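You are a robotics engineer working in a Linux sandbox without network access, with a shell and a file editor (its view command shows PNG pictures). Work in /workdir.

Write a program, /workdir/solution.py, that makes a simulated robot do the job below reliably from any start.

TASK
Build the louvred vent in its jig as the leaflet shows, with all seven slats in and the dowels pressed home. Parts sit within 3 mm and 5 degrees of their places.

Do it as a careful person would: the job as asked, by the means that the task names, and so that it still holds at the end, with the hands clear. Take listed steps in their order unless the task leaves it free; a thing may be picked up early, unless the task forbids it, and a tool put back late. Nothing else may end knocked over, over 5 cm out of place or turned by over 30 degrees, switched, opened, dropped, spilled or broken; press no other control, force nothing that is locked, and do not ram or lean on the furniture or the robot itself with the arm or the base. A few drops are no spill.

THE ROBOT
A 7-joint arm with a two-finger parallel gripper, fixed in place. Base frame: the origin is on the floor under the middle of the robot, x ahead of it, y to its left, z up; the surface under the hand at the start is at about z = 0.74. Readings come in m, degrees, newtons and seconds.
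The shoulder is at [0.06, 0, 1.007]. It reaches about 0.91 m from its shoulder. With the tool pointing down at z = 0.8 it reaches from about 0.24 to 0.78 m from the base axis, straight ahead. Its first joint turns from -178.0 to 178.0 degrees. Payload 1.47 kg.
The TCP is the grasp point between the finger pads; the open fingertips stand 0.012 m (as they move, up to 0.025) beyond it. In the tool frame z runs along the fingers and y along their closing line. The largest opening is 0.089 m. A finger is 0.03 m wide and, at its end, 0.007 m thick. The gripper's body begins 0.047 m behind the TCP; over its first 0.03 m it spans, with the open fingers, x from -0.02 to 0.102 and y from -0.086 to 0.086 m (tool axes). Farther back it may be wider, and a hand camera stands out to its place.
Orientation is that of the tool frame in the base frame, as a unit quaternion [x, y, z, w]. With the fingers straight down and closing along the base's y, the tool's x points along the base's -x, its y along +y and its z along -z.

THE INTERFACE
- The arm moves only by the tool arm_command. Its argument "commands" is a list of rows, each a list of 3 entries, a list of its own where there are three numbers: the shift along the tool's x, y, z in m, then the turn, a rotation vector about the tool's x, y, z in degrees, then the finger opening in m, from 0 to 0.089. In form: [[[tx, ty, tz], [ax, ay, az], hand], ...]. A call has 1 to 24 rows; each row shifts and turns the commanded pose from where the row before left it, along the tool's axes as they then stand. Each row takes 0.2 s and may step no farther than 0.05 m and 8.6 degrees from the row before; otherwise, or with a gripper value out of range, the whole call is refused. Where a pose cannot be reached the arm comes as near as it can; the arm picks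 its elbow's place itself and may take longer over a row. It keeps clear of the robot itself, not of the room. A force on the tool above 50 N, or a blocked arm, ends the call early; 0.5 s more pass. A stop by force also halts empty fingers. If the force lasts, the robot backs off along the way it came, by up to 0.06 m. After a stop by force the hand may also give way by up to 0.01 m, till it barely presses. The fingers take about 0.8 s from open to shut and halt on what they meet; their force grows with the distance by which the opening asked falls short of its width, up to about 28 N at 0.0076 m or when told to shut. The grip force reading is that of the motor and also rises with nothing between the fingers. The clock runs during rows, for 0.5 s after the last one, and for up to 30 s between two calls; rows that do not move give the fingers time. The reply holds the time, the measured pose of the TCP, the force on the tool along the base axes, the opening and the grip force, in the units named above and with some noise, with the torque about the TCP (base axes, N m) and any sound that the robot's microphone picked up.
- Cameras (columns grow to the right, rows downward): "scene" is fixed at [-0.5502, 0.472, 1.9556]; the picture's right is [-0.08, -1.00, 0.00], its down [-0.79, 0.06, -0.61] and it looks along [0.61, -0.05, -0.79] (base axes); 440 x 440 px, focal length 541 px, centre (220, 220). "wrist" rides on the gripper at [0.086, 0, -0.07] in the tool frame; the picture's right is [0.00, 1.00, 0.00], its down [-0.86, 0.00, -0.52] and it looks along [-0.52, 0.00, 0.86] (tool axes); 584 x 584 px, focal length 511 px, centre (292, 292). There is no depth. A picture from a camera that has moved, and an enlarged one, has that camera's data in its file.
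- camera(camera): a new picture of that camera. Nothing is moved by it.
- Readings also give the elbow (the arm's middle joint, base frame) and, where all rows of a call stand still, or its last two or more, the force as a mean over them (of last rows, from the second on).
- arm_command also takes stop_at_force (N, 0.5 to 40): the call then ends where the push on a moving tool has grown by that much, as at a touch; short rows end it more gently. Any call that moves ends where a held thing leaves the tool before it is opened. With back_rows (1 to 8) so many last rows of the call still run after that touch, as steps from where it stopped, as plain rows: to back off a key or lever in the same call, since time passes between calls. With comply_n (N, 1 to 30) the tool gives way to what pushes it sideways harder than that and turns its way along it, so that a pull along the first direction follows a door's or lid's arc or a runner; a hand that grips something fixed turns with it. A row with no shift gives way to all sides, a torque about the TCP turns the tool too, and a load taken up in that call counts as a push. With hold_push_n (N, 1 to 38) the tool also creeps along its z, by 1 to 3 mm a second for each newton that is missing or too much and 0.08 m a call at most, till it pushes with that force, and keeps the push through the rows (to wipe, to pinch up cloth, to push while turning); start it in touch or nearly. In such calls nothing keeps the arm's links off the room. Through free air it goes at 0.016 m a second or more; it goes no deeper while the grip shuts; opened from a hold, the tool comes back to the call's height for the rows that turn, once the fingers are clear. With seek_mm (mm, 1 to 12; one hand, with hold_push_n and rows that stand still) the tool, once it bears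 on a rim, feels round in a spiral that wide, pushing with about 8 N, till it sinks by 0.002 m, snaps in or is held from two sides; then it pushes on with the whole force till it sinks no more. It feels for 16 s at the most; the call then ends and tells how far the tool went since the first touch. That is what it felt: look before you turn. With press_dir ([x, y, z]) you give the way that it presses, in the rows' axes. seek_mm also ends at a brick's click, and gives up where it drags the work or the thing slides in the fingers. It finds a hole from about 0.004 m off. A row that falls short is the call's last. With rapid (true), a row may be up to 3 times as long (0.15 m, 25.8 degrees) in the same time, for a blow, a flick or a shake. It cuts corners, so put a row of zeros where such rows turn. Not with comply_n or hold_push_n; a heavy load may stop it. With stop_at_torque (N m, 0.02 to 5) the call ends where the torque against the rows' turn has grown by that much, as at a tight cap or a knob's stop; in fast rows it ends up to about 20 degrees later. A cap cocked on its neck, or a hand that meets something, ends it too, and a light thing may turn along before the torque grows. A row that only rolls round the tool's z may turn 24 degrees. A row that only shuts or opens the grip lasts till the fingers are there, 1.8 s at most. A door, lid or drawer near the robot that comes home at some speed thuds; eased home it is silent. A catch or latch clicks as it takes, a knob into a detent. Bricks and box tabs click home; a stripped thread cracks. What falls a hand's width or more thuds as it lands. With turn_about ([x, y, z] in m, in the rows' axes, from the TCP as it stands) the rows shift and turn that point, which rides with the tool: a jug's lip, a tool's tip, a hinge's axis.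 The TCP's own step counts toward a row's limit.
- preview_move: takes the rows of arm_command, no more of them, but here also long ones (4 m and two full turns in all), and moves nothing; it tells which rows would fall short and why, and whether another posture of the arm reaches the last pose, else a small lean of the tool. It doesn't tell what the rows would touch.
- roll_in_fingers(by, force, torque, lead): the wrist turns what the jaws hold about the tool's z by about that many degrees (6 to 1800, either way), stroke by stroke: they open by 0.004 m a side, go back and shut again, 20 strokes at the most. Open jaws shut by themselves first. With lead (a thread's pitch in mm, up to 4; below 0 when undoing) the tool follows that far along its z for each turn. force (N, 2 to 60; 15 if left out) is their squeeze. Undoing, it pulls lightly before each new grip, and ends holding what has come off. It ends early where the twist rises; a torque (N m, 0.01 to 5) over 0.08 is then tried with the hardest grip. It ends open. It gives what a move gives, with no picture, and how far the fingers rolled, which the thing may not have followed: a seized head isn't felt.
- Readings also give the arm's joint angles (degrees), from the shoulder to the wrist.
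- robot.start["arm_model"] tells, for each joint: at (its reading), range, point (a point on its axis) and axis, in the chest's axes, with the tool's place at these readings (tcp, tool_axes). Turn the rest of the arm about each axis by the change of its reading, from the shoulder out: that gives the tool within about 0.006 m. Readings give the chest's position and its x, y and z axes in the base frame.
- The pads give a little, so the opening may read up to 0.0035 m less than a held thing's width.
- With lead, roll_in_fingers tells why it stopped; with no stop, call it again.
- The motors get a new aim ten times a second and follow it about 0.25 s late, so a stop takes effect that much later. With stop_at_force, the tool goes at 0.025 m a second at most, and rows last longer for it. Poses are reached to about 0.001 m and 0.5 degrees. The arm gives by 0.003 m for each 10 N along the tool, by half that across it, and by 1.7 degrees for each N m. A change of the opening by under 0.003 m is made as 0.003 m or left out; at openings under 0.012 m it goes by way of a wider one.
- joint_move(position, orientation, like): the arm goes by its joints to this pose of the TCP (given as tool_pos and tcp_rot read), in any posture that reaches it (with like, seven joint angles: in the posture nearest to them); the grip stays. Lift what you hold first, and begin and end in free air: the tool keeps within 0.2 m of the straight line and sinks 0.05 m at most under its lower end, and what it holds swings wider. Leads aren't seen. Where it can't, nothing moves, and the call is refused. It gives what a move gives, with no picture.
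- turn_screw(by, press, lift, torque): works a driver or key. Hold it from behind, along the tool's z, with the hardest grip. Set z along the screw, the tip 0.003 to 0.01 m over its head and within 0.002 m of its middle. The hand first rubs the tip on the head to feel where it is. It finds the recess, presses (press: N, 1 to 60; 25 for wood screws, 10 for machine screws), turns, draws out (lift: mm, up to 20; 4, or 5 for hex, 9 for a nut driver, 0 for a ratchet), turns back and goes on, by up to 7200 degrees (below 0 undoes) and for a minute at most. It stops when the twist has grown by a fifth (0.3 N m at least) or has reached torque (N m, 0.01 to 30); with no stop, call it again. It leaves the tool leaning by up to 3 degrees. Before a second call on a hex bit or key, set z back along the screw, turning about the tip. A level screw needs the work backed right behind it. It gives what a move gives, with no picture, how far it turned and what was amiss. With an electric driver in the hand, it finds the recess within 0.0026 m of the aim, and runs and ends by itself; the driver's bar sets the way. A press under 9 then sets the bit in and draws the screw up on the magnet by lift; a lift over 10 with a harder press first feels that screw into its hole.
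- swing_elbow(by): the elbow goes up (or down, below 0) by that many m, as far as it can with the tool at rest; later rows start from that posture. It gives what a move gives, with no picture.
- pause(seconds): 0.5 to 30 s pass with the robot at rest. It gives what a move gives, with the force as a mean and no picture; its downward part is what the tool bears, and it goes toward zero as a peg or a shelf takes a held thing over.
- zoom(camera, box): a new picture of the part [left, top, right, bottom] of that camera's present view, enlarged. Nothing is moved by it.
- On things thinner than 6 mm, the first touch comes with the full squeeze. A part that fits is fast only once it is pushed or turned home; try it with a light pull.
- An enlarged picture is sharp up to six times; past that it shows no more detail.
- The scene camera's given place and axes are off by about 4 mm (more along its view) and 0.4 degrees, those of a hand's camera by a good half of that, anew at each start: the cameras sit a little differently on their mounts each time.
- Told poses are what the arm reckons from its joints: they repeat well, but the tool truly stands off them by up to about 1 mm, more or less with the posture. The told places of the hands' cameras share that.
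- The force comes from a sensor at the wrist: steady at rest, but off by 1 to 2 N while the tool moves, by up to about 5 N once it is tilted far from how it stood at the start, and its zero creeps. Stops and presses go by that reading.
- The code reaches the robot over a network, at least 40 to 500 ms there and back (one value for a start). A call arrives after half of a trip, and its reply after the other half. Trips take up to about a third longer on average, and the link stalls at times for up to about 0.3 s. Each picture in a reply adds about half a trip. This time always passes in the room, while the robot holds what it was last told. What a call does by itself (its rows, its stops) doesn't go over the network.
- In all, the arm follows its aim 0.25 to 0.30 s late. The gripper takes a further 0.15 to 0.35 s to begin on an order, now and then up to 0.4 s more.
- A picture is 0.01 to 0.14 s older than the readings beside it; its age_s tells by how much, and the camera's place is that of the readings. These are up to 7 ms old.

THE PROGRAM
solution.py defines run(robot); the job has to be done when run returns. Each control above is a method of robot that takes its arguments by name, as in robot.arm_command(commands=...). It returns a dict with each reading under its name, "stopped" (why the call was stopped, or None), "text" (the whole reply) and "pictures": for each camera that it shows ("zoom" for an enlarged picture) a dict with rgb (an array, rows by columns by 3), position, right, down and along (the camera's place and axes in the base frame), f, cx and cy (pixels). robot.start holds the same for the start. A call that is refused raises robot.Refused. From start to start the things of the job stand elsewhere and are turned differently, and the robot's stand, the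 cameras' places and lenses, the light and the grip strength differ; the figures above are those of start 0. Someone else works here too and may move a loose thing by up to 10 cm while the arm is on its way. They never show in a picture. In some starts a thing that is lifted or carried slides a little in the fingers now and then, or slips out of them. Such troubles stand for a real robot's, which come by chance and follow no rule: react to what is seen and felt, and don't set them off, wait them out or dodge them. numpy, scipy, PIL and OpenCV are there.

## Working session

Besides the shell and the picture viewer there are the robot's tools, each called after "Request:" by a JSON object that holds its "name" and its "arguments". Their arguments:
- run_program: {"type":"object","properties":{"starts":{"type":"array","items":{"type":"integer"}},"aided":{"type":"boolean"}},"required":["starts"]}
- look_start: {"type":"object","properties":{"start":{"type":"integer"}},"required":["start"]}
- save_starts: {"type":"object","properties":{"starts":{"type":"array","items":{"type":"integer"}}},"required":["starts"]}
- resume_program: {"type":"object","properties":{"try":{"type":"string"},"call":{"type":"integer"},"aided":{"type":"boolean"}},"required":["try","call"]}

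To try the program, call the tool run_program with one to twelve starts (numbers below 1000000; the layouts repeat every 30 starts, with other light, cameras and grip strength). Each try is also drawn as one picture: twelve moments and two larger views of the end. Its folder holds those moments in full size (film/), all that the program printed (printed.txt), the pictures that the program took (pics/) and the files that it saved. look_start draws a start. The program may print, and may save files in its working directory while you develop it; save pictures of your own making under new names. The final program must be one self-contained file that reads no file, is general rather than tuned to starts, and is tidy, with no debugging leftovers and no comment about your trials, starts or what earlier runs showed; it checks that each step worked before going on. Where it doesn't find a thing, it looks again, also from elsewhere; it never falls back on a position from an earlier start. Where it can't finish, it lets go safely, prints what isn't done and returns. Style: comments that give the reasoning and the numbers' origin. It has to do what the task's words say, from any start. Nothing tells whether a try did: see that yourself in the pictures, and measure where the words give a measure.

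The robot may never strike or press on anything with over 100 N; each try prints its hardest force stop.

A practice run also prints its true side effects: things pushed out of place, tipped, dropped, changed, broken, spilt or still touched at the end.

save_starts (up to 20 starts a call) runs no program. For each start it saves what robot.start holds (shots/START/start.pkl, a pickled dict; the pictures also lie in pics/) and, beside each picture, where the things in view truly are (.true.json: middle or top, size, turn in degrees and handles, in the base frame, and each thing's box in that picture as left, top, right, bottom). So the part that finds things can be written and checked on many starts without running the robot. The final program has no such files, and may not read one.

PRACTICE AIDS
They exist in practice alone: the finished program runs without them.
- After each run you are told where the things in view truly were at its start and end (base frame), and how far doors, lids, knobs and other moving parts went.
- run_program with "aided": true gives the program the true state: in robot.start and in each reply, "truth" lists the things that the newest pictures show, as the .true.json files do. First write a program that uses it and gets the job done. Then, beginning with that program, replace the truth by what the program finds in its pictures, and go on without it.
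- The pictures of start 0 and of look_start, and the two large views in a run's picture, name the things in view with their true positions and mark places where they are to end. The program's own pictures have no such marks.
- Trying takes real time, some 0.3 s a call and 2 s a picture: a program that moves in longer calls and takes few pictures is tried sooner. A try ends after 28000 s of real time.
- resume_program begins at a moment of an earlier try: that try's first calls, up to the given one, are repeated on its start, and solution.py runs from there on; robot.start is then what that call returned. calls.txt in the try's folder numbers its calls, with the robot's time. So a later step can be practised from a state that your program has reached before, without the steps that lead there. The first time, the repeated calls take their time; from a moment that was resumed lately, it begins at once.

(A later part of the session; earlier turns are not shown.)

```bash
cd /workdir && wc -l src/*.py && cat src/a_head.py src/b_arm.py
```

```text
  142 src/a_head.py
  223 src/b_arm.py
  295 src/c_eyes.py
  123 src/d_parts.py
  213 src/e_find.py
  278 src/f_plan.py
  577 src/g_build.py
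 1851 total
"""Build the louvred vent: two jambs, two end rails, seven slats, four dowels, two cover strips.

Poses are 4 x 4 matrices in the base frame, lengths are metres and angles degrees.
The jig's frame has its origin in the middle of the plate's top, x along the jambs and away
from the robot, y to the left and z up.
"""
import contextlib
import functools
import itertools
import re

import cv2
import numpy as np
import scipy.fft
from scipy.ndimage import gaussian_filter1d, maximum_filter1d
from scipy.spatial import ConvexHull
from scipy.spatial.transform import Rotation

MM = 0.001
UP = np.array([0, 0, 1.0])


class Trouble(Exception):
    """A step did not work; the caller may look again and retry."""


class NoWay(Trouble):
    """No clear way leads to a pose."""


# ---------------------------------------------------------------------------- poses

def pose(rot=None, pos=(0, 0, 0)):
    T = np.eye(4)
    if rot is not None:
        T[:3, :3] = rot
    T[:3, 3] = pos
    return T


def shift(x=0.0, y=0.0, z=0.0):
    return pose(pos=(x, y, z))


def turn(axis, degrees):
    return pose(Rotation.from_euler(axis, degrees, degrees=True).as_matrix())


def nudge(v):
    """A pose from a shift (m) and a rotation vector (rad)."""
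    return pose(Rotation.from_rotvec(v[3:]).as_matrix(), v[:3])


def inv(T):
    return pose(T[:3, :3].T, -T[:3, :3].T @ T[:3, 3])


def apply(T, points):
    return np.asarray(points) @ T[:3, :3].T + T[:3, 3]


def rotvec(T):
    return Rotation.from_matrix(T[:3, :3]).as_rotvec()


def apart(A, B):
    """Distance and angle between two poses."""
    D = inv(A) @ B
    return np.linalg.norm(D[:3, 3]), np.degrees(np.linalg.norm(rotvec(D)))


def between(A, B, s):
    """The pose a fraction s of the way from A to B."""
    rot = A[:3, :3] @ Rotation.from_rotvec(s * rotvec(inv(A) @ B)).as_matrix()
    return pose(rot, A[:3, 3] + s * (B[:3, 3] - A[:3, 3]))


def flat(x, y, z, heading):
    return shift(x, y, z) @ turn('z', heading)


def heading(v):
    return np.degrees(np.arctan2(v[1], v[0]))


def wrap(degrees):
    return (degrees + 180) % 360 - 180


def raised(T, by):
    return shift(z=by) @ T


def box(x, y, z):
    """A box from its three spans, as (pose, half sizes)."""
    spans = np.array([x, y, z], float)
    return pose(pos=spans.mean(1)), np.abs(spans[:, 1] - spans[:, 0]) / 2


def placed(T, boxes):
    return [(T @ B, half) for B, half in boxes]


CORNERS = np.array(list(itertools.product((-1, 1), repeat=3)), float)


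def box_outline(boxes, spacing):
    """Points along the twelve edges of each box."""
    points = []
    for B, half in boxes:
        for axis in range(3):
            along = np.linspace(-1, 1, 2 + int(2 * half[axis] / spacing))
            for corner in CORNERS[CORNERS[:, axis] > 0]:
                line = np.tile(corner, (len(along), 1))
                line[:, axis] = along
                points.append(apply(B, line * half))
    return np.vstack(points)


def gap(points, boxes):
    """Least distance from the points to the boxes, below zero inside one."""
    middle = points.mean(0)
    reach = np.linalg.norm(points - middle, axis=1).max()
    least = 0.05
    for B, half in boxes:
        if np.linalg.norm(np.maximum(np.abs((middle - B[:3, 3]) @ B[:3, :3]) - half, 0)) - reach > max(least, 0):
            continue
        out = np.abs((points - B[:3, 3]) @ B[:3, :3]) - half
        least = min(least, (np.linalg.norm(np.maximum(out, 0), axis=1) + np.minimum(out.max(1), 0)).min())
    return least


def first_hit(eye, rays, boxes):
    """How far along each ray, in its own lengths, it first meets a box; infinite if it meets none."""
    first = np.full(len(rays), np.inf)
    for B, half in boxes:
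        origin, along = (eye - B[:3, 3]) @ B[:3, :3], rays @ B[:3, :3]
        along[np.abs(along) < 1e-9] = 1e-9
        a, b = (-half - origin) / along, (half - origin) / along
        enter, leave = np.minimum(a, b).max(1), np.maximum(a, b).min(1)
        first = np.where((enter < leave) & (leave > 0), np.minimum(first, enter), first)
    return first


# ---------------------------------------------------------------------------- the hand and the arm

OPEN = 0.089
PAD = 0.015            # half the width of a pad
DOWN = turn('x', 180)  # fingers down, the camera on the +x side
STRAIGHT = 23          # joint 4 with the arm stretched
CAMERA_TILT = 31.15    # the wrist camera looks this far from the fingers' direction
WRIST_CAMERA = shift(0.0856, 0, -0.0696) @ turn('y', -CAMERA_TILT) @ turn('z', 90)


def tip(opening):
    """How far the fingertips stand beyond the TCP; the linkage swings them along an arc."""
    return np.interp(opening, [0, 0.02, 0.045, 0.07, OPEN], [0.0244, 0.0252, 0.0236, 0.0185, 0.0124])


def finger_boxes(opening):
    """Pads, their backing and the linkage in the tool frame, as measured on the hand's outline."""
    t, w = tip(opening), opening / 2
    elbow_y = np.interp(opening, [0, 0.02, 0.045, OPEN], [0.051, 0.061, 0.071, 0.086])
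    elbow_z = np.interp(opening, [0, 0.02, 0.045, OPEN], [-0.036, -0.041, -0.049, -0.066])
    boxes = []
    for side in (-1, 1):
        boxes += [box((-PAD, PAD), (side * w, side * (w + 0.007)), (t - 0.040, t)),
                  box((-0.008, 0.008), (side * (w + 0.007), side * (w + 0.0135)), (t - 0.050, t - 0.008)),
                  box((-0.014, 0.014), (side * (w + 0.004), side * (w + 0.016)), (t - 0.066, t - 0.038))]
        a, b = np.array([0, side * (w + 0.014), t - 0.047]), np.array([0, side * elbow_y, elbow_z])
        slope = np.degrees(np.arctan2(b[2] - a[2], b[1] - a[1]))
        boxes.append((shift(*(a + b) / 2) @ turn('x', slope) @ shift(z=-side * 0.006),
                      np.array([0.007, np.linalg.norm(b - a) / 2, 0.007])))
    return boxes


BODY_BOXES = [box((-0.028, 0.028), (-0.052, 0.052), (-0.080, -0.047)),
              box((-0.036, 0.036), (-0.052, 0.052), (-0.150, -0.080)),
              box((-0.058, -0.034), (-0.017, 0.017), (-0.120, -0.080)),   # the cable's plug
              box((0.071, 0.108), (-0.014, 0.014), (-0.100, -0.063)),     # the camera
              box((-0.045, 0.045), (-0.045, 0.045), (-0.290, -0.150))]    # the last wrist link
BODY_POINTS = box_outline(BODY_BOXES, 0.008)


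class Hand:
    """The hand at one opening, with what it holds, as boxes and as points on their edges."""

    def __init__(self, opening, load=()):
        fingers = finger_boxes(opening)
        self.loaded, self.boxes = bool(load), fingers + BODY_BOXES + list(load)
        self.points = np.vstack([box_outline(fingers + list(load), 0.005), BODY_POINTS])

    def lowest(self, T):
        return (self.points @ T[2, :3]).min() + T[2, 3]


bare_hand = functools.cache(Hand)


class Kinematics:
    """The arm's model from robot.start, used to choose poses that it reaches in an easy posture."""

    def __init__(self, start):
        model, chest = start['arm_model'], np.array(start['chest position'])
        self.zero = np.array(model['at'])
        self.low, self.high = np.array(model['range']).T + [[5], [-5]]
        self.points = np.array(model['point']) + chest
        self.axes = np.array(model['axis']) / np.linalg.norm(model['axis'], axis=1)[:, None]
        self.tool = pose(Rotation.from_matrix(np.array(model['tool_axes']).T).as_matrix(), model['tcp'] + chest)
        self.shoulder = self.points[1]

    def forward(self, q):
        """The tool's pose, and a point on and the direction of each joint's axis."""
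        turns = Rotation.from_rotvec(self.axes * np.radians(q - self.zero)[:, None]).as_matrix()
        R, t = np.eye(3), np.zeros(3)
        points, axes = np.empty((7, 3)), np.empty((7, 3))
        for i in range(7):
            points[i], axes[i] = R @ self.points[i] + t, R @ self.axes[i]
            R = R @ turns[i]
            t = points[i] - R @ self.points[i]
        return pose(R, t) @ self.tool, points, axes

    def bearing(self, point):
        return heading(point - self.shoulder)

    def radius(self, point):
        return np.linalg.norm((point - self.shoulder)[:2])

    def solve_from(self, T, q, bend=15):
        """Damped Newton steps with joint 3 held, since it only swings the elbow.

        The elbow has to stay bent by `bend`; 15 degrees leave 6 mm of reach for the model's error.
        """
        q, free = np.array(q, float), [0, 1, 3, 4, 5, 6]
        for _ in range(30):
            now, points, axes = self.forward(q)
            error = np.r_[T[:3, 3] - now[:3, 3], 0.3 * rotvec(T @ inv(now))]
            if np.linalg.norm(error) < 0.3 * MM:
                return q if q[3] > STRAIGHT + bend else None
            J = np.vstack([np.cross(axes, now[:3, 3] - points).T, 0.3 * axes.T])[:, free]
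            step = np.degrees(np.linalg.solve(J.T @ J + 2e-4 * np.eye(6), J.T @ error))
            q[free] += step * min(1, 25 / np.abs(step).max())
            q = np.clip(q, self.low, self.high)
        return None

    def solve(self, T, strict=True):
        """Joint angles that reach T with the elbow up and, if strict, the wrist bent inward; or None."""
        behind = apply(T, (0, 0, -0.247))  # where the last joint's axis passes the wrist
        span = np.linalg.norm(behind - self.shoulder)
        if strict and (not 0.17 < span < 0.72 or self.radius(behind) < 0.13):
            return None
        arm = [self.bearing(behind), np.interp(span, (0.2, 0.45, 0.7), (-30, 5, 65)), 0,
               np.interp(span, (0.2, 0.45, 0.7), (170, 125, 30))]
        wrist = self.forward(np.r_[arm, 0, 0, 0])[0][:3, :3].T @ T[:3, :3]
        q5, q6, q7 = heading(-wrist[:, 2]), np.degrees(np.arccos(wrist[2, 2])), -heading(wrist[2])
        for roll in (q7, -np.sign(q7) * 165)[:1 + (abs(q7) > 150)]:
            q = self.solve_from(T, np.clip(arm + [q5, q6, roll], self.low, self.high), 15 if strict else 5)
            if q is not None and (not strict or q[3] < 175 and q[5] > 12 and abs(q[4]) < 120):
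                return q
        return None

    @staticmethod
    def strain(q):
        """Zero for an easy posture, about one where the arm is nearly stretched or folded or a joint near its end."""
        return (np.maximum([(60 - q[3]) / 20, (q[3] - 155) / 15, (30 - q[5]) / 20, (abs(q[4]) - 80) / 40,
                            (abs(q[6]) - 155) / 15], 0) ** 2).sum()

    def link_points(self, q):
        """The centre line of the forearm and wrist; these links are about 0.05 m in radius."""
        points = self.forward(q)[1]
        return np.vstack([np.linspace(points[3], points[4], 8), np.linspace(points[4], points[6], 4)])


class Arm:
    """Sends rows. They are relative to the commanded pose, so that pose is kept here as `aim`."""

    def __init__(self, robot):
        self.robot = robot
        self.reply = robot.start
        self.kinematics = Kinematics(robot.start)
        self.aim = self.measured
        self.aim_is_exact = False
        self.opening = OPEN

    @property
    def measured(self):
        return pose(Rotation.from_quat(self.reply['tcp_rot']).as_matrix(), self.reply['tool_pos'])

    @property
    def joints(self):
        return np.array(self.reply['joint angles'])

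    def follow(self, poses, step=0.03, degrees=7.0, rest=0, **options):
        """Go through the poses in straight lines; returns the reason of a stop, or None."""
        path = [self.aim]
        for T in poses:
            start = path[-1]
            distance, angle = apart(start, T)
            count = int(max(1, np.ceil(distance / step - 1e-6), np.ceil(angle / degrees - 1e-6)))
            path += [between(start, T, (i + 1) / count) for i in range(count)]
        path += [path[-1]] * rest
        for first in range(0, len(path) - 1, 24):
            part = path[first:first + 25]
            steps = [inv(A) @ B for A, B in zip(part, part[1:])]
            rows = [[D[:3, 3].tolist(), np.degrees(rotvec(D)).tolist(), float(self.opening)] for D in steps]
            self.reply = self.robot.arm_command(commands=rows, **options)
            self.aim = part[-1]
            if self.reply['stopped']:
                self.aim = self.stopped_at(part)
                self.aim_is_exact = False
                if 'left the tool' in self.reply['stopped']:
                    raise Trouble('the part slipped out of the fingers')
                return self.reply['stopped']
            if 'out of reach' in self.reply['text']:
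                self.aim, self.aim_is_exact = self.measured, False
                raise Trouble('a pose is out of reach')
        return None

    def stopped_at(self, path):
        """After a stop at a touch the commanded pose lies on the row's line, abreast of the tool."""
        row = re.search(r'row (\d+)', self.reply['stopped'])
        if not row or "row's line" not in self.reply['stopped']:
            return self.measured
        A, B = path[int(row.group(1)) - 1], path[int(row.group(1))]
        line = B[:3, 3] - A[:3, 3]
        if np.linalg.norm(line) < 1e-6:
            return B
        along = (self.measured[:3, 3] - A[:3, 3]) @ line / (line @ line)
        return pose(B[:3, :3], A[:3, 3] + along * line)

    def move(self, *poses, **options):
        """A move through free air, which has to arrive."""
        stopped = self.follow(poses, **options)
        if stopped:
            raise Trouble('a move was stopped: ' + stopped)
        # At rest the tool stands within about 1 mm and 0.7 degrees; after a wide swing it needs time to get there.
        for limit in (1.2, 1.6, 2.5, 4):
            distance, angle = apart(self.measured, self.aim)
            if distance < limit * MM and angle < 0.7 * limit:
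                return
            goal = self.aim
            if limit > 1.2 and not self.aim_is_exact:
                self.aim = self.measured
            self.follow([goal])
        self.aim, self.aim_is_exact = self.measured, False
        raise Trouble('a pose was not reached')

    def set_fingers(self, opening):
        self.opening = opening
        self.follow([self.aim], rest=2)
        return self.reply['width']

    def take_posture(self, q):
        """In free air: take the planned posture, which also makes `aim` exact again."""
        if self.aim_is_exact and np.abs(self.joints - q).max() < 12:
            return
        try:
            self.reply = self.robot.joint_move(position=self.aim[:3, 3].tolist(), like=q.tolist(),
                                               orientation=Rotation.from_matrix(self.aim[:3, :3]).as_quat().tolist())
        except self.robot.Refused:
            return
        self.aim_is_exact = not self.reply['stopped']
        if self.reply['stopped']:
            self.aim = self.measured
            raise Trouble('a change of posture was stopped')
```

```bash
cd /workdir && cat src/c_eyes.py src/d_parts.py
```

```text
# ---------------------------------------------------------------------------- seeing

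# Mixes of red, green and blue in which a thing stands out as brighter than what is round it.
WOOD = [(1.0, 0.0, -1.0)]             # any wood against the grey bench, the dark plate or its own shaded side
RED = [(1.4, -1.4, 0.0)]              # the frame's red wood, also against pale wood
PALE = WOOD + [(-0.9, 1.5, 0.0)]      # pale wood, also against red wood
LIT = [(0.7, 0.1, -0.35)]              # the lit top of a slat, even where the picture is overexposed
YELLOW = [(0.0, 1.6, -1.6)]
BRIGHT = [(0.3, 0.4, 0.3)]
DARK = [(-0.4, -0.5, -0.4)]
CONTRAST = 25.0            # a step of this many grey levels is more than grain or a soft shadow
TO_RADIANS = np.repeat([1, np.pi / 180], 3)


def shade_gain(brightness):
    """An edge in the shade is weaker by as much as the light is."""
    return 120 / np.clip(brightness, 50, 120)


def edge_points(a, b, out, face, back, spacing):
    """Rows of (point, direction, way out of the thing, normal to face the eye, normal to face away)."""
    length = np.linalg.norm(b - a)
    count = max(1, round(length / spacing))
    return [[a + (b - a) * (i + 0.5) / count, (b - a) / length, out, face, back] for i in range(count)]


def face_edges(outline, z, spacing=0.003):
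    """The rim of a level face: anticlockwise round the material, clockwise round a hole in it."""
    corners, up = np.c_[outline, np.full(len(outline), z)], np.array([0, 0, 1.0])
    return np.array([row for a, b in zip(corners, np.roll(corners, -1, 0))
                     for row in edge_points(a, b, np.cross(b - a, up) / np.linalg.norm(b - a), up, -up, spacing)])


def rectangle(x, y):
    return np.array([(x[0], y[0]), (x[1], y[0]), (x[1], y[1]), (x[0], y[1])])


def hole_edges(x, y, z, radius):
    angles = -np.linspace(0, 2 * np.pi, 20, endpoint=False)
    return face_edges(np.c_[np.cos(angles), np.sin(angles)] * radius / np.cos(np.pi / 20) + (x, y), z, radius)


def hull_edges(corners, spacing=0.003):
    """The edges of a convex body; each counts only while it lies on the body's outline."""
    hull, rows = ConvexHull(corners), []
    normals = hull.equations[:, :3]
    for i, triangle in enumerate(hull.simplices):
        for k, j in enumerate(hull.neighbors[i]):
            if normals[i] @ normals[j] < 0.9999:
                a, b = corners[np.delete(triangle, k)]
                rows += edge_points(a, b, normals[i] + normals[j], normals[i], normals[j], spacing)
    return np.array(rows)


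def crosswise(edges):
    return np.abs(edges[:, 1, 0]) < 0.75


def balanced(edges, times):
    """Only a long thing's few crosswise edges tell its place along itself, so they are counted several times."""
    return np.repeat(edges, np.where(crosswise(edges), times, 1), 0)


def moved(T, edges):
    edges = edges @ T[:3, :3].T
    edges[:, 0] += T[:3, 3]
    return edges


class Camera:
    """Holds how a camera truly sits against its told place, and the gains that undo its colour cast."""

    def __init__(self):
        self.error, self.gain = np.eye(4), np.ones(3)


class Picture:
    def __init__(self, data, camera):
        axes = np.array([data['right'], data['down'], data['along']]).T
        self.told = pose(Rotation.from_matrix(axes).as_matrix(), data['position'])
        self.camera, self.f = camera, data['f']
        self.middle = np.array([data['cx'], data['cy']]) - 0.5
        self.rgb = data['rgb'].astype(np.float32)

    @property
    def pose(self):
        return self.told @ self.camera.error

    @property
    def tool(self):
        """The wrist camera's place is told more finely than the tool's."""
        return self.told @ inv(WRIST_CAMERA)

    def pixels(self, points):
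        p = apply(inv(self.pose), points)
        return self.middle + self.f * p[..., :2] / np.maximum(p[..., 2:], 1e-3)

    def cover(self, boxes, margin):
        """Blank out what these boxes hide."""
        for B, half in boxes:
            points = box_outline([(B, half + margin)], 0.01)
            points = points[apply(inv(self.pose), points)[:, 2] > 0.005]
            if len(points) > 2:
                cv2.fillConvexPoly(self.rgb, cv2.convexHull(self.pixels(points).round().astype(np.int32)), (np.nan,) * 3)

    def sample(self, points, tint):
        """The tint's mixes at an array (rows by columns) of points in the room; NaN where they are not seen."""
        uv = np.clip(self.pixels(points), -9, 9999).astype(np.float32)
        return cv2.remap(self.rgb, uv, None, cv2.INTER_LINEAR, borderValue=(np.nan,) * 3) @ np.float32(
            tint * self.camera.gain).T

    def profiles(self, edges, offsets, tint, screens):
        """For each edge point in view, how far the tint drops at these offsets across the edge."""
        eye = self.pose[:3, 3]
        point, along, out, face, back = edges.transpose(1, 0, 2)
        distance = np.linalg.norm(point - eye, axis=1)
        ray = (point - eye) / distance[:, None]
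        across = np.cross(along, ray)
        size = np.linalg.norm(across, axis=1)
        uv = self.pixels(point)
        seen = (((face * ray).sum(1) < 0) & ((back * ray).sum(1) >= 0) & (size > 0.25)
                & ((uv > 0) & (uv < self.rgb.shape[1])).all(1))
        seen[seen] = first_hit(eye, ray[seen], screens) > distance[seen] - 1.5 * MM
        if not seen.any():
            return np.empty((0, 3)), np.empty((0, 3)), np.empty(0), np.empty((0, len(offsets)))
        across = (across * (np.sign((across * out).sum(1)) / np.maximum(size, 1e-9))[:, None])[seen]
        point, along, pixel = point[seen], along[seen], distance[seen] / self.f
        step = offsets[1] - offsets[0]
        blur = max(1.0, 0.8 * np.median(pixel) / step)
        pad = int(3 * blur + 0.5)
        line = point[:, None] + (offsets[0] + step * np.arange(-pad, len(offsets) + pad))[:, None] * across[:, None]
        values = np.mean([self.sample(line + k * 0.5 * MM * along[:, None], [*tint, *BRIGHT]) for k in (-1, 0, 1)], 0)
        drop = -gaussian_filter1d(values[..., :-1], blur, 1, order=1, truncate=3).min(2) * blur * np.sqrt(2 * np.pi)
        drop = (drop * shade_gain(maximum_filter1d(np.nan_to_num(values[..., -1]), 2 * pad + 1)))[:, pad:-pad]
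        keep = np.isfinite(drop[:, len(offsets) // 2])
        return point[keep], across[keep], pixel[keep], np.nan_to_num(drop[keep])


def fit(edges, guess, pictures, spread, tint=WOOD, screens=(), camera_spread=None):
    """Lay a thing's edges on the pictures.

    spread is how far the guess may be off along (m) and about (degrees) its own axes. With
    camera_spread the camera's mounting is adjusted as well. Returns the pose, the share of the
    edge points in view that lie on a clear edge, and their number.
    """
    sigma = np.r_[spread * TO_RADIANS, camera_spread * TO_RADIANS if camera_spread else np.zeros(6)]
    camera, mounting = pictures[0].camera, pictures[0].camera.error
    lever = np.linalg.norm(edges[:, 0], axis=1).max()
    reach = np.clip(2.5 * max(sigma[:3].max(), sigma[3:6].max() * lever, 2 * sigma[6:9].max()), 3 * MM, 0.03)
    draws = np.random.default_rng(0).normal(size=(1500, 12)) * (np.arange(1500) > 0)[:, None]
    x, T, scatter = np.zeros(12), guess, 1.0   # x counts in spreads
    reaches = [reach]
    while reaches[-1] > 2.5 * MM:
        reaches.append(reaches[-1] / 2)
    for stage, reach in enumerate(reaches + reaches[-1:] * 2):
        offsets = np.linspace(-reach, reach, 41)
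        slopes, pixels, drops = [], [], []
        for picture in pictures:
            point, across, pixel, drop = picture.profiles(moved(T, edges), offsets, tint, screens)
            twists = [np.c_[across @ F[:3, :3], np.cross(point - F[:3, 3], across) @ F[:3, :3]]
                      for F in (T, picture.pose)]
            slopes.append(np.c_[twists[0], -twists[1]] * sigma)
            pixels.append(pixel)
            drops.append(drop)
        slope, pixel, drop = np.vstack(slopes), np.concatenate(pixels), np.vstack(drops)
        if len(drop) < 8:
            camera.error = mounting
            return guess, 0.0, 0
        rows, step = np.arange(len(drop)), offsets[1] - offsets[0]
        change = np.zeros(12)
        if stage < len(reaches) - 1:
            # Far from the answer the nearest edge may be the wrong one, so try many poses first.
            reward = np.pad(gaussian_filter1d(np.tanh(drop / CONTRAST), 1.5), ((0, 0), (1, 1)))
            some = rows[::1 + len(rows) // 500]
            trials = draws * scatter
            at = np.clip(np.rint(trials @ slope[some].T / step).astype(int) + 21, 0, 42)
            change = trials[np.argmax(reward[some, at].mean(1) - 0.002 * ((x + trials) ** 2).sum(1))]
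            scatter /= 2
        expected = slope @ change
        near = np.maximum(reach / 5, 1.5 * pixel)
        peaks = np.pad((drop[:, 1:-1] >= drop[:, :-2]) & (drop[:, 1:-1] > drop[:, 2:]), ((0, 0), (1, 1)))
        merit = peaks * np.maximum(drop, 0) * np.exp(-0.5 * ((offsets - expected[:, None]) / near[:, None]) ** 2)
        at = np.clip(merit.argmax(1), 1, 39)
        before, top, after = (drop[rows, at + k] for k in (-1, 0, 1))
        found = offsets[at] + step * np.clip(0.5 * (after - before) / np.maximum(2 * top - before - after, 1e-6), -1, 1)
        clear = peaks[rows, at] * np.tanh(np.maximum(top, 0) / (2 * CONTRAST)) ** 2
        noise = np.maximum(0.6 * pixel, reach / 12)
        for _ in range(4):
            # Neighbours along an edge share their errors, so ten points count as one.
            weight = clear / (1 + ((found - slope @ change) / noise) ** 2) ** 2 / noise ** 2 / 10
            change = np.linalg.solve(slope.T @ (weight[:, None] * slope) + np.eye(12), slope.T @ (weight * found) - x)
        x += change
        T, camera.error = guess @ nudge(x[:6] * sigma[:6]), mounting @ nudge(x[6:] * sigma[6:])
    on_edge = (clear > 0.1) & (np.abs(found - slope @ change) < np.maximum(1.2 * pixel, 0.5 * MM))
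    return T, on_edge.mean(), int(on_edge.sum())


def fit_closely(edges, guess, picture, spread, tint, screens=()):
    """Like fit, but None unless the crosswise edges agree too; the long ones match anywhere along a thing."""
    sigma = spread * TO_RADIANS
    loosest = np.argmax(sigma * np.repeat([1, np.linalg.norm(edges[:, 0], axis=1).max()], 3))
    for off in (0, -1.5, 1.5):
        T = guess @ nudge(off * sigma * np.eye(6)[loosest])
        for _ in range(2):   # the second time the guess no longer pulls
            T, share, count = fit(edges, T, [picture], spread, tint, screens)
        _, ends_share, _ = fit(edges[crosswise(edges)], T, [picture], np.zeros(6), tint, screens)
        if share > 0.4 and count > 20 and (ends_share > 0.35 or not spread[0]):
            return T
    return None


class Grain:
    """The marks on a thing's top, noted while it lies at a known place, to know it by in later pictures."""

    def __init__(self, picture, T, half):
        x, y = np.meshgrid(*(np.arange(-h + 0.5 * MM, h - 0.5 * MM, 0.4 * MM) for h in half[:2]))
        points = np.dstack([x, y, np.full(x.shape, half[2])])
        marks = self.marks(picture, picture.pixels(apply(T, points)))
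        clear = np.abs(np.nan_to_num(marks)) > np.nanmedian(np.abs(marks))
        self.points, self.values = points[clear].astype(np.float32), marks[clear]

    @staticmethod
    @functools.lru_cache(2)
    def relief(picture):
        """The fine detail alone, which shade and colour cast leave as it is."""
        grey = np.log(picture.rgb.sum(2) + 30)
        return np.tanh((cv2.GaussianBlur(grey, (5, 5), 1.0) - cv2.GaussianBlur(grey, (11, 11), 2.5)) / 0.015)

    def marks(self, picture, pixels):
        return cv2.remap(self.relief(picture), np.clip(pixels, -9, 9999).astype(np.float32), None, cv2.INTER_LINEAR,
                         borderValue=np.nan)

    def locate(self, picture, guess, pivot):
        """Its pose, if it has at most slid along its x and z and swivelled about the pivot, and how well it matches."""
        rng, spread = np.random.default_rng(0), np.array([0.005, 0.0003, 0.009, 8])
        trials = np.vstack([rng.normal(size=(count, 4)) * [size, 1, size, size]
                            for count, size in ((6000, 1), (2000, 0.35), (500, 0.08))])
        in_view = np.isfinite(self.marks(picture, picture.pixels(apply(guess, self.points[:, None]))))[:, 0]
        some = rng.permutation(np.nonzero(in_view)[0])[:700]
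        (x, y, z), values = (self.points[some] - np.float32(pivot)).T, self.values[some]
        if len(some) < 100:
            return guess, 0.0
        for scatter in (0.1, 0.07, 0.05, 0.03, 0.02, 0.01, 0):
            along, across, up, swivel = np.float32(trials * spread).T[..., None]
            c, s = np.cos(np.radians(swivel)), np.sin(np.radians(swivel))
            points = np.dstack([c * x + s * z + along, y + across, c * z - s * x + up])
            marks = self.marks(picture, picture.pixels(apply(guess @ shift(*pivot), points)))
            seen, marks = np.isfinite(marks), np.nan_to_num(marks)
            match = marks @ values / np.sqrt(((marks ** 2).sum(1) + 5) * (seen @ values ** 2 + 5))
            order = np.argsort(-match)
            trials = np.repeat(trials[order[:50]], 20, 0)
            # Half of the new trials step along differences of good ones, which follows a narrow ridge.
            trials[1::2] += rng.normal(size=(500, 4)) * scatter * np.array([1, 4, 1, 1])
            trials[2::2] += (rng.permutation(trials) - rng.permutation(trials))[2::2] * 0.7
        along, across, up, swivel = trials[0] * spread
        return guess @ shift(*pivot) @ shift(along, 0, up) @ turn('y', swivel) @ shift(*-pivot), match[order[0]]


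class Plan:
    """The pictures laid on one level. Edges at that height agree in all of them; others smear."""

    def __init__(self, pictures, frame, x, y, cell, tint=WOOD):
        self.frame, self.cell = frame @ shift(x[0], y[0]), cell
        columns, rows = np.meshgrid(np.arange(0, x[1] - x[0], cell), np.arange(0, y[1] - y[0], cell))
        points = apply(self.frame, np.dstack([columns, rows, 0 * rows]))
        self.slope, views = np.zeros((2,) + rows.shape, np.float32), np.zeros(rows.shape, np.float32)
        for picture in pictures:
            image = cv2.GaussianBlur(picture.sample(points, tint[:1])[..., 0], (3, 3), 0.7)
            slope = np.array([cv2.Sobel(image, cv2.CV_32F, 1, 0), cv2.Sobel(image, cv2.CV_32F, 0, 1)]) / 3
            size = np.hypot(*slope) + 1e-3
            views += np.isfinite(size)
            self.slope += np.nan_to_num(slope / size * np.tanh(size / (1.5 * CONTRAST)))
        self.slope /= np.maximum(views, 1)

    def search(self, edges, turns, count):
        """The best places of a face's rim, as (score, pose); the poses lie in the plan's level."""
        half = int(np.linalg.norm(edges[:, 0, :2], axis=1).max() / self.cell) + 4
        size = [cv2.getOptimalDFTSize(n + half) for n in self.slope.shape[1:]]
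        spectra = scipy.fft.rfft2(self.slope, size)
        best, best_turn = np.full(self.slope.shape[1:], -1.0), np.zeros(self.slope.shape[1:])
        for degrees in turns:
            turned = moved(turn('z', degrees), edges)
            column, row = np.rint(-turned[:, 0, :2] / self.cell).astype(int).T
            stencil = np.zeros([2] + size, np.float32)
            for axis in (0, 1):
                np.add.at(stencil[axis], (row, column), -turned[:, 2, axis] / len(edges))
            score = scipy.fft.irfft2((spectra * scipy.fft.rfft2(stencil)).sum(0), size)[:len(best), :best.shape[1]]
            best_turn[score > best] = degrees
            best = np.maximum(best, score)
        rows, columns = np.nonzero(best == cv2.dilate(best, np.ones((7, 7))))
        order = np.argsort(-best[rows, columns])[:count]
        return [(best[r, c], self.frame @ flat(c * self.cell, r * self.cell, 0, best_turn[r, c]))
                for r, c in zip(rows[order], columns[order])]


# ---------------------------------------------------------------------------- the kit
# All sizes were measured in close pictures of the parts. A part's frame lies in its middle, with
# x along its length, y across its thickness and z up as it is built in.

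PLATE = 0.012                                  # the jig's plate above the bench
JAMB_Y = 0.082                                 # a jamb's middle; the jig leaves it 1 mm each way
SOCKET_X = 0.131                               # the dovetail sockets
MOUTHS = -0.114 + 0.031 * np.arange(7)         # where the grooves break through a jamb's top
HOLE_X, HOLE_Y, HOLE_DEPTH = 0.105, 0.0036, 0.017
SLOTS = 0.031 * np.arange(-3, 4)               # the slat block's slots
SLOT_FLOOR = 0.008                             # how high a slat stands in its slot
HALF_TURNS = [np.eye(4), turn('z', 180), turn('x', 180), turn('y', 180)]


def chamfered(half, by):
    return np.vstack([CORNERS * (np.array(half) - by * (1 - np.eye(3)[axis])) for axis in range(3)])


def mirrored(edges, axis):
    return edges * (1 - 2 * np.eye(3)[axis])


def all_corners(edges):
    edges = np.vstack([edges, mirrored(edges, 0)])
    return np.vstack([edges, mirrored(edges, 1)])


def jamb_top(side):
    """The top of the left jamb (side 1, its grooves face -y) or of its mirror image."""
    notches = [(x, 0.00545, 0.00545) for x in MOUTHS] + [(x, 0.0059, 0.0078) for x in (-SOCKET_X, SOCKET_X)]
    outline = [(0.15, -0.012), (0.15, 0.012), (-0.15, 0.012), (-0.15, -0.012)]
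    for x, mouth, back in sorted(notches):
        outline += [(x - mouth, -0.012), (x - back, -0.005), (x + back, -0.005), (x + mouth, -0.012)]
    edges = np.vstack([face_edges(outline, 0.023)] + [hole_edges(x, HOLE_Y, 0.023, 0.0052) for x in (-HOLE_X, HOLE_X)])
    return edges if side > 0 else mirrored(edges, 1)


def jamb_marks(side):
    """What tells a jamb's faces apart: the mouths and holes in its top and the grooves in its inner face."""
    top = jamb_top(1)
    top = top[(np.abs(top[:, 0, 0]) < 0.121) & (np.abs(top[:, 0, 1]) < 0.0115)]
    grooves = [face_edges([(x - 0.00545, 0.023), (x + 0.00545, 0.023), (x + 0.0414, -0.013), (x + 0.036, -0.0184)], 0.012)
               for x in MOUTHS]
    edges = np.vstack([top, moved(turn('x', 90), np.vstack(grooves)[::3])])
    return edges if side > 0 else mirrored(edges, 1)


def rail_top():
    """The tails and their shoulders are tapered by 1.5 mm, so the top face is that much smaller."""
    end = np.array([(0.0681, -0.009), (0.0681, -0.0034), (0.0751, -0.0057), (0.0751, 0.0057), (0.0681, 0.0034),
                    (0.0681, 0.009)])
    return face_edges(np.vstack([end, -end]), 0.023, 0.002)


def strip_top():
    return np.vstack([face_edges(rectangle((-0.15, 0.15), (-0.017, 0.017)), 0.007)]
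                     + [hole_edges(x, 0, 0.007, 0.0054) for x in (-HOLE_X, HOLE_X)])


def dowel_corners():
    angles = np.linspace(0, 2 * np.pi, 16, endpoint=False)
    return np.array([(end * x, radius * np.cos(a), radius * np.sin(a)) for a in angles for end in (-1, 1)
                     for x, radius in ((0.016, 0.0033), (0.0142, 0.005))])


class Kind:
    """A sort of thing. The corners span its body; top holds the edges of a top face that stands out from the sides."""

    def __init__(self, name, count, corners, red=False, top=None, twins=HALF_TURNS, spacing=0.003):
        self.name, self.count, self.half, self.red = name, count, corners.max(0), red
        self.twins = twins   # the turns after which it is the same again
        self.tint = RED if red else PALE
        self.outline = hull_edges(corners, spacing)
        self.edges = self.outline if top is None else np.vstack([top, self.outline[self.outline[:, 3, 2] < 0.99]])
        self.close = balanced(self.edges, 2)   # the edges for close pictures
        self.points = box_outline([(np.eye(4), self.half)], 0.006)


JAMB_HALF, SLAT_HALF = (0.15, 0.012, 0.023), (0.0765, 0.0035, 0.025)
JAMBS = {side: Kind(name, 1, CORNERS * JAMB_HALF, True, jamb_top(side), twins=[np.eye(4)])
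         for side, name in ((1, 'left jamb'), (-1, 'right jamb'))}
RAIL = Kind('end rail', 2, np.vstack([CORNERS * half for half in (
    (0.0681, 0.009, 0.023), (0.0696, 0.009, 0.019), (0.0751, 0.0057, 0.023), (0.0766, 0.0072, 0.019))]), True, rail_top())
STRIP = Kind('cover strip', 2, CORNERS * (0.15, 0.017, 0.007), True, strip_top())
DOWEL = Kind('dowel', 4, dowel_corners(), spacing=0.001)
SLAT = Kind('slat', 7, chamfered(SLAT_HALF, 1.3 * MM), spacing=0.002)
SLAT.tint = LIT + PALE
SLAT_TOP = SLAT.edges[SLAT.edges[:, 0, 2] > 0.018]   # what shows of it between its neighbours
SLAT_UPRIGHT = np.abs(SLAT.edges[:, 1, 2]) > 0.9
SLAT.close = np.vstack([SLAT.edges[SLAT_UPRIGHT],
                        balanced(SLAT.edges[~SLAT_UPRIGHT & (crosswise(SLAT.edges) | (SLAT.edges[:, 0, 2] > 0))], 8)])
SLAT_BLOCK = Kind('slat block', 1, CORNERS * (0.045, 0.108, 0.012))
DOWEL_BLOCK = Kind('dowel block', 1, CORNERS * (0.075, 0.02, 0.01))
PARTS = [*JAMBS.values(), STRIP, RAIL, SLAT, DOWEL]
KINDS = PARTS + [SLAT_BLOCK, DOWEL_BLOCK]

# The jig: side blocks, and end stops with a filler between the jambs. Its screw heads lie flush
# with the blocks and look the same from all sides, so they serve to measure the camera's mounting.
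JIG_BOXES = ([box((-0.165, 0.165), (-0.110, 0.110), (-PLATE, 0))]
             + [box((a * 0.080, a * 0.140), (b * 0.095, b * 0.113), (0, 0.0135)) for a in (-1, 1) for b in (-1, 1)]
             + [box((a * 0.151, a * 0.167), (-0.099, 0.099), (0, 0.0135)) for a in (-1, 1)]
             + [box((a * 0.140, a * 0.151), (-0.069, 0.069), (0, 0.0135)) for a in (-1, 1)])
END_STOP = np.array([(0.140, -0.069), (0.151, -0.069), (0.151, -0.099), (0.167, -0.099), (0.167, 0.099),
                     (0.151, 0.099), (0.151, 0.069), (0.140, 0.069)])
JIG_RIMS = np.vstack([face_edges(END_STOP, 0), face_edges(-END_STOP, 0),
                      all_corners(face_edges(rectangle((0.080, 0.140), (0.095, 0.113)), 0))])
JIG_RIM_Z = 0.012
JIG_SCREWS = all_corners(np.vstack([hole_edges(x, y, 0.0135, 0.0034) for x, y in ((0.159, 0.082), (0.110, 0.104))]))

JIG_WOOD = np.array([205, 180, 135])   # the end stops' colour, to which the pictures are balanced

# The jig is fixed to a bench in a corner of the room. In the jig's frame, as measured in pictures from above:
BENCH = ((-0.205, 0.485), (-0.62, 0.62))
WALLS = [box((0.49, 0.7), (-0.8, 1.2), (0, 0.9)), box((-0.8, 0.5), (-0.8, -0.63), (0, 0.9))]
AREA = ((-0.28, 0.48), (-0.62, 0.66))   # where to search; things may stick out over the free edges

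# The leaflet is an A3 sheet on an easel; its frame lies in the middle of its foot, x to the back.
SHEET = turn('y', -60)
LEAFLET_EDGES = moved(SHEET, face_edges(rectangle((0, 0.3), (-0.21, 0.21)), 0))
LEAFLET_BOXES = (placed(SHEET, [box((0, 0.305), (-0.212, 0.212), (-0.01, 0.002))])
                 + [box((0.15, 0.2), (-0.212, 0.212), (-0.004, 0.265)), box((0, 0.2), (-0.212, 0.212), (-0.004, 0.004))])
```

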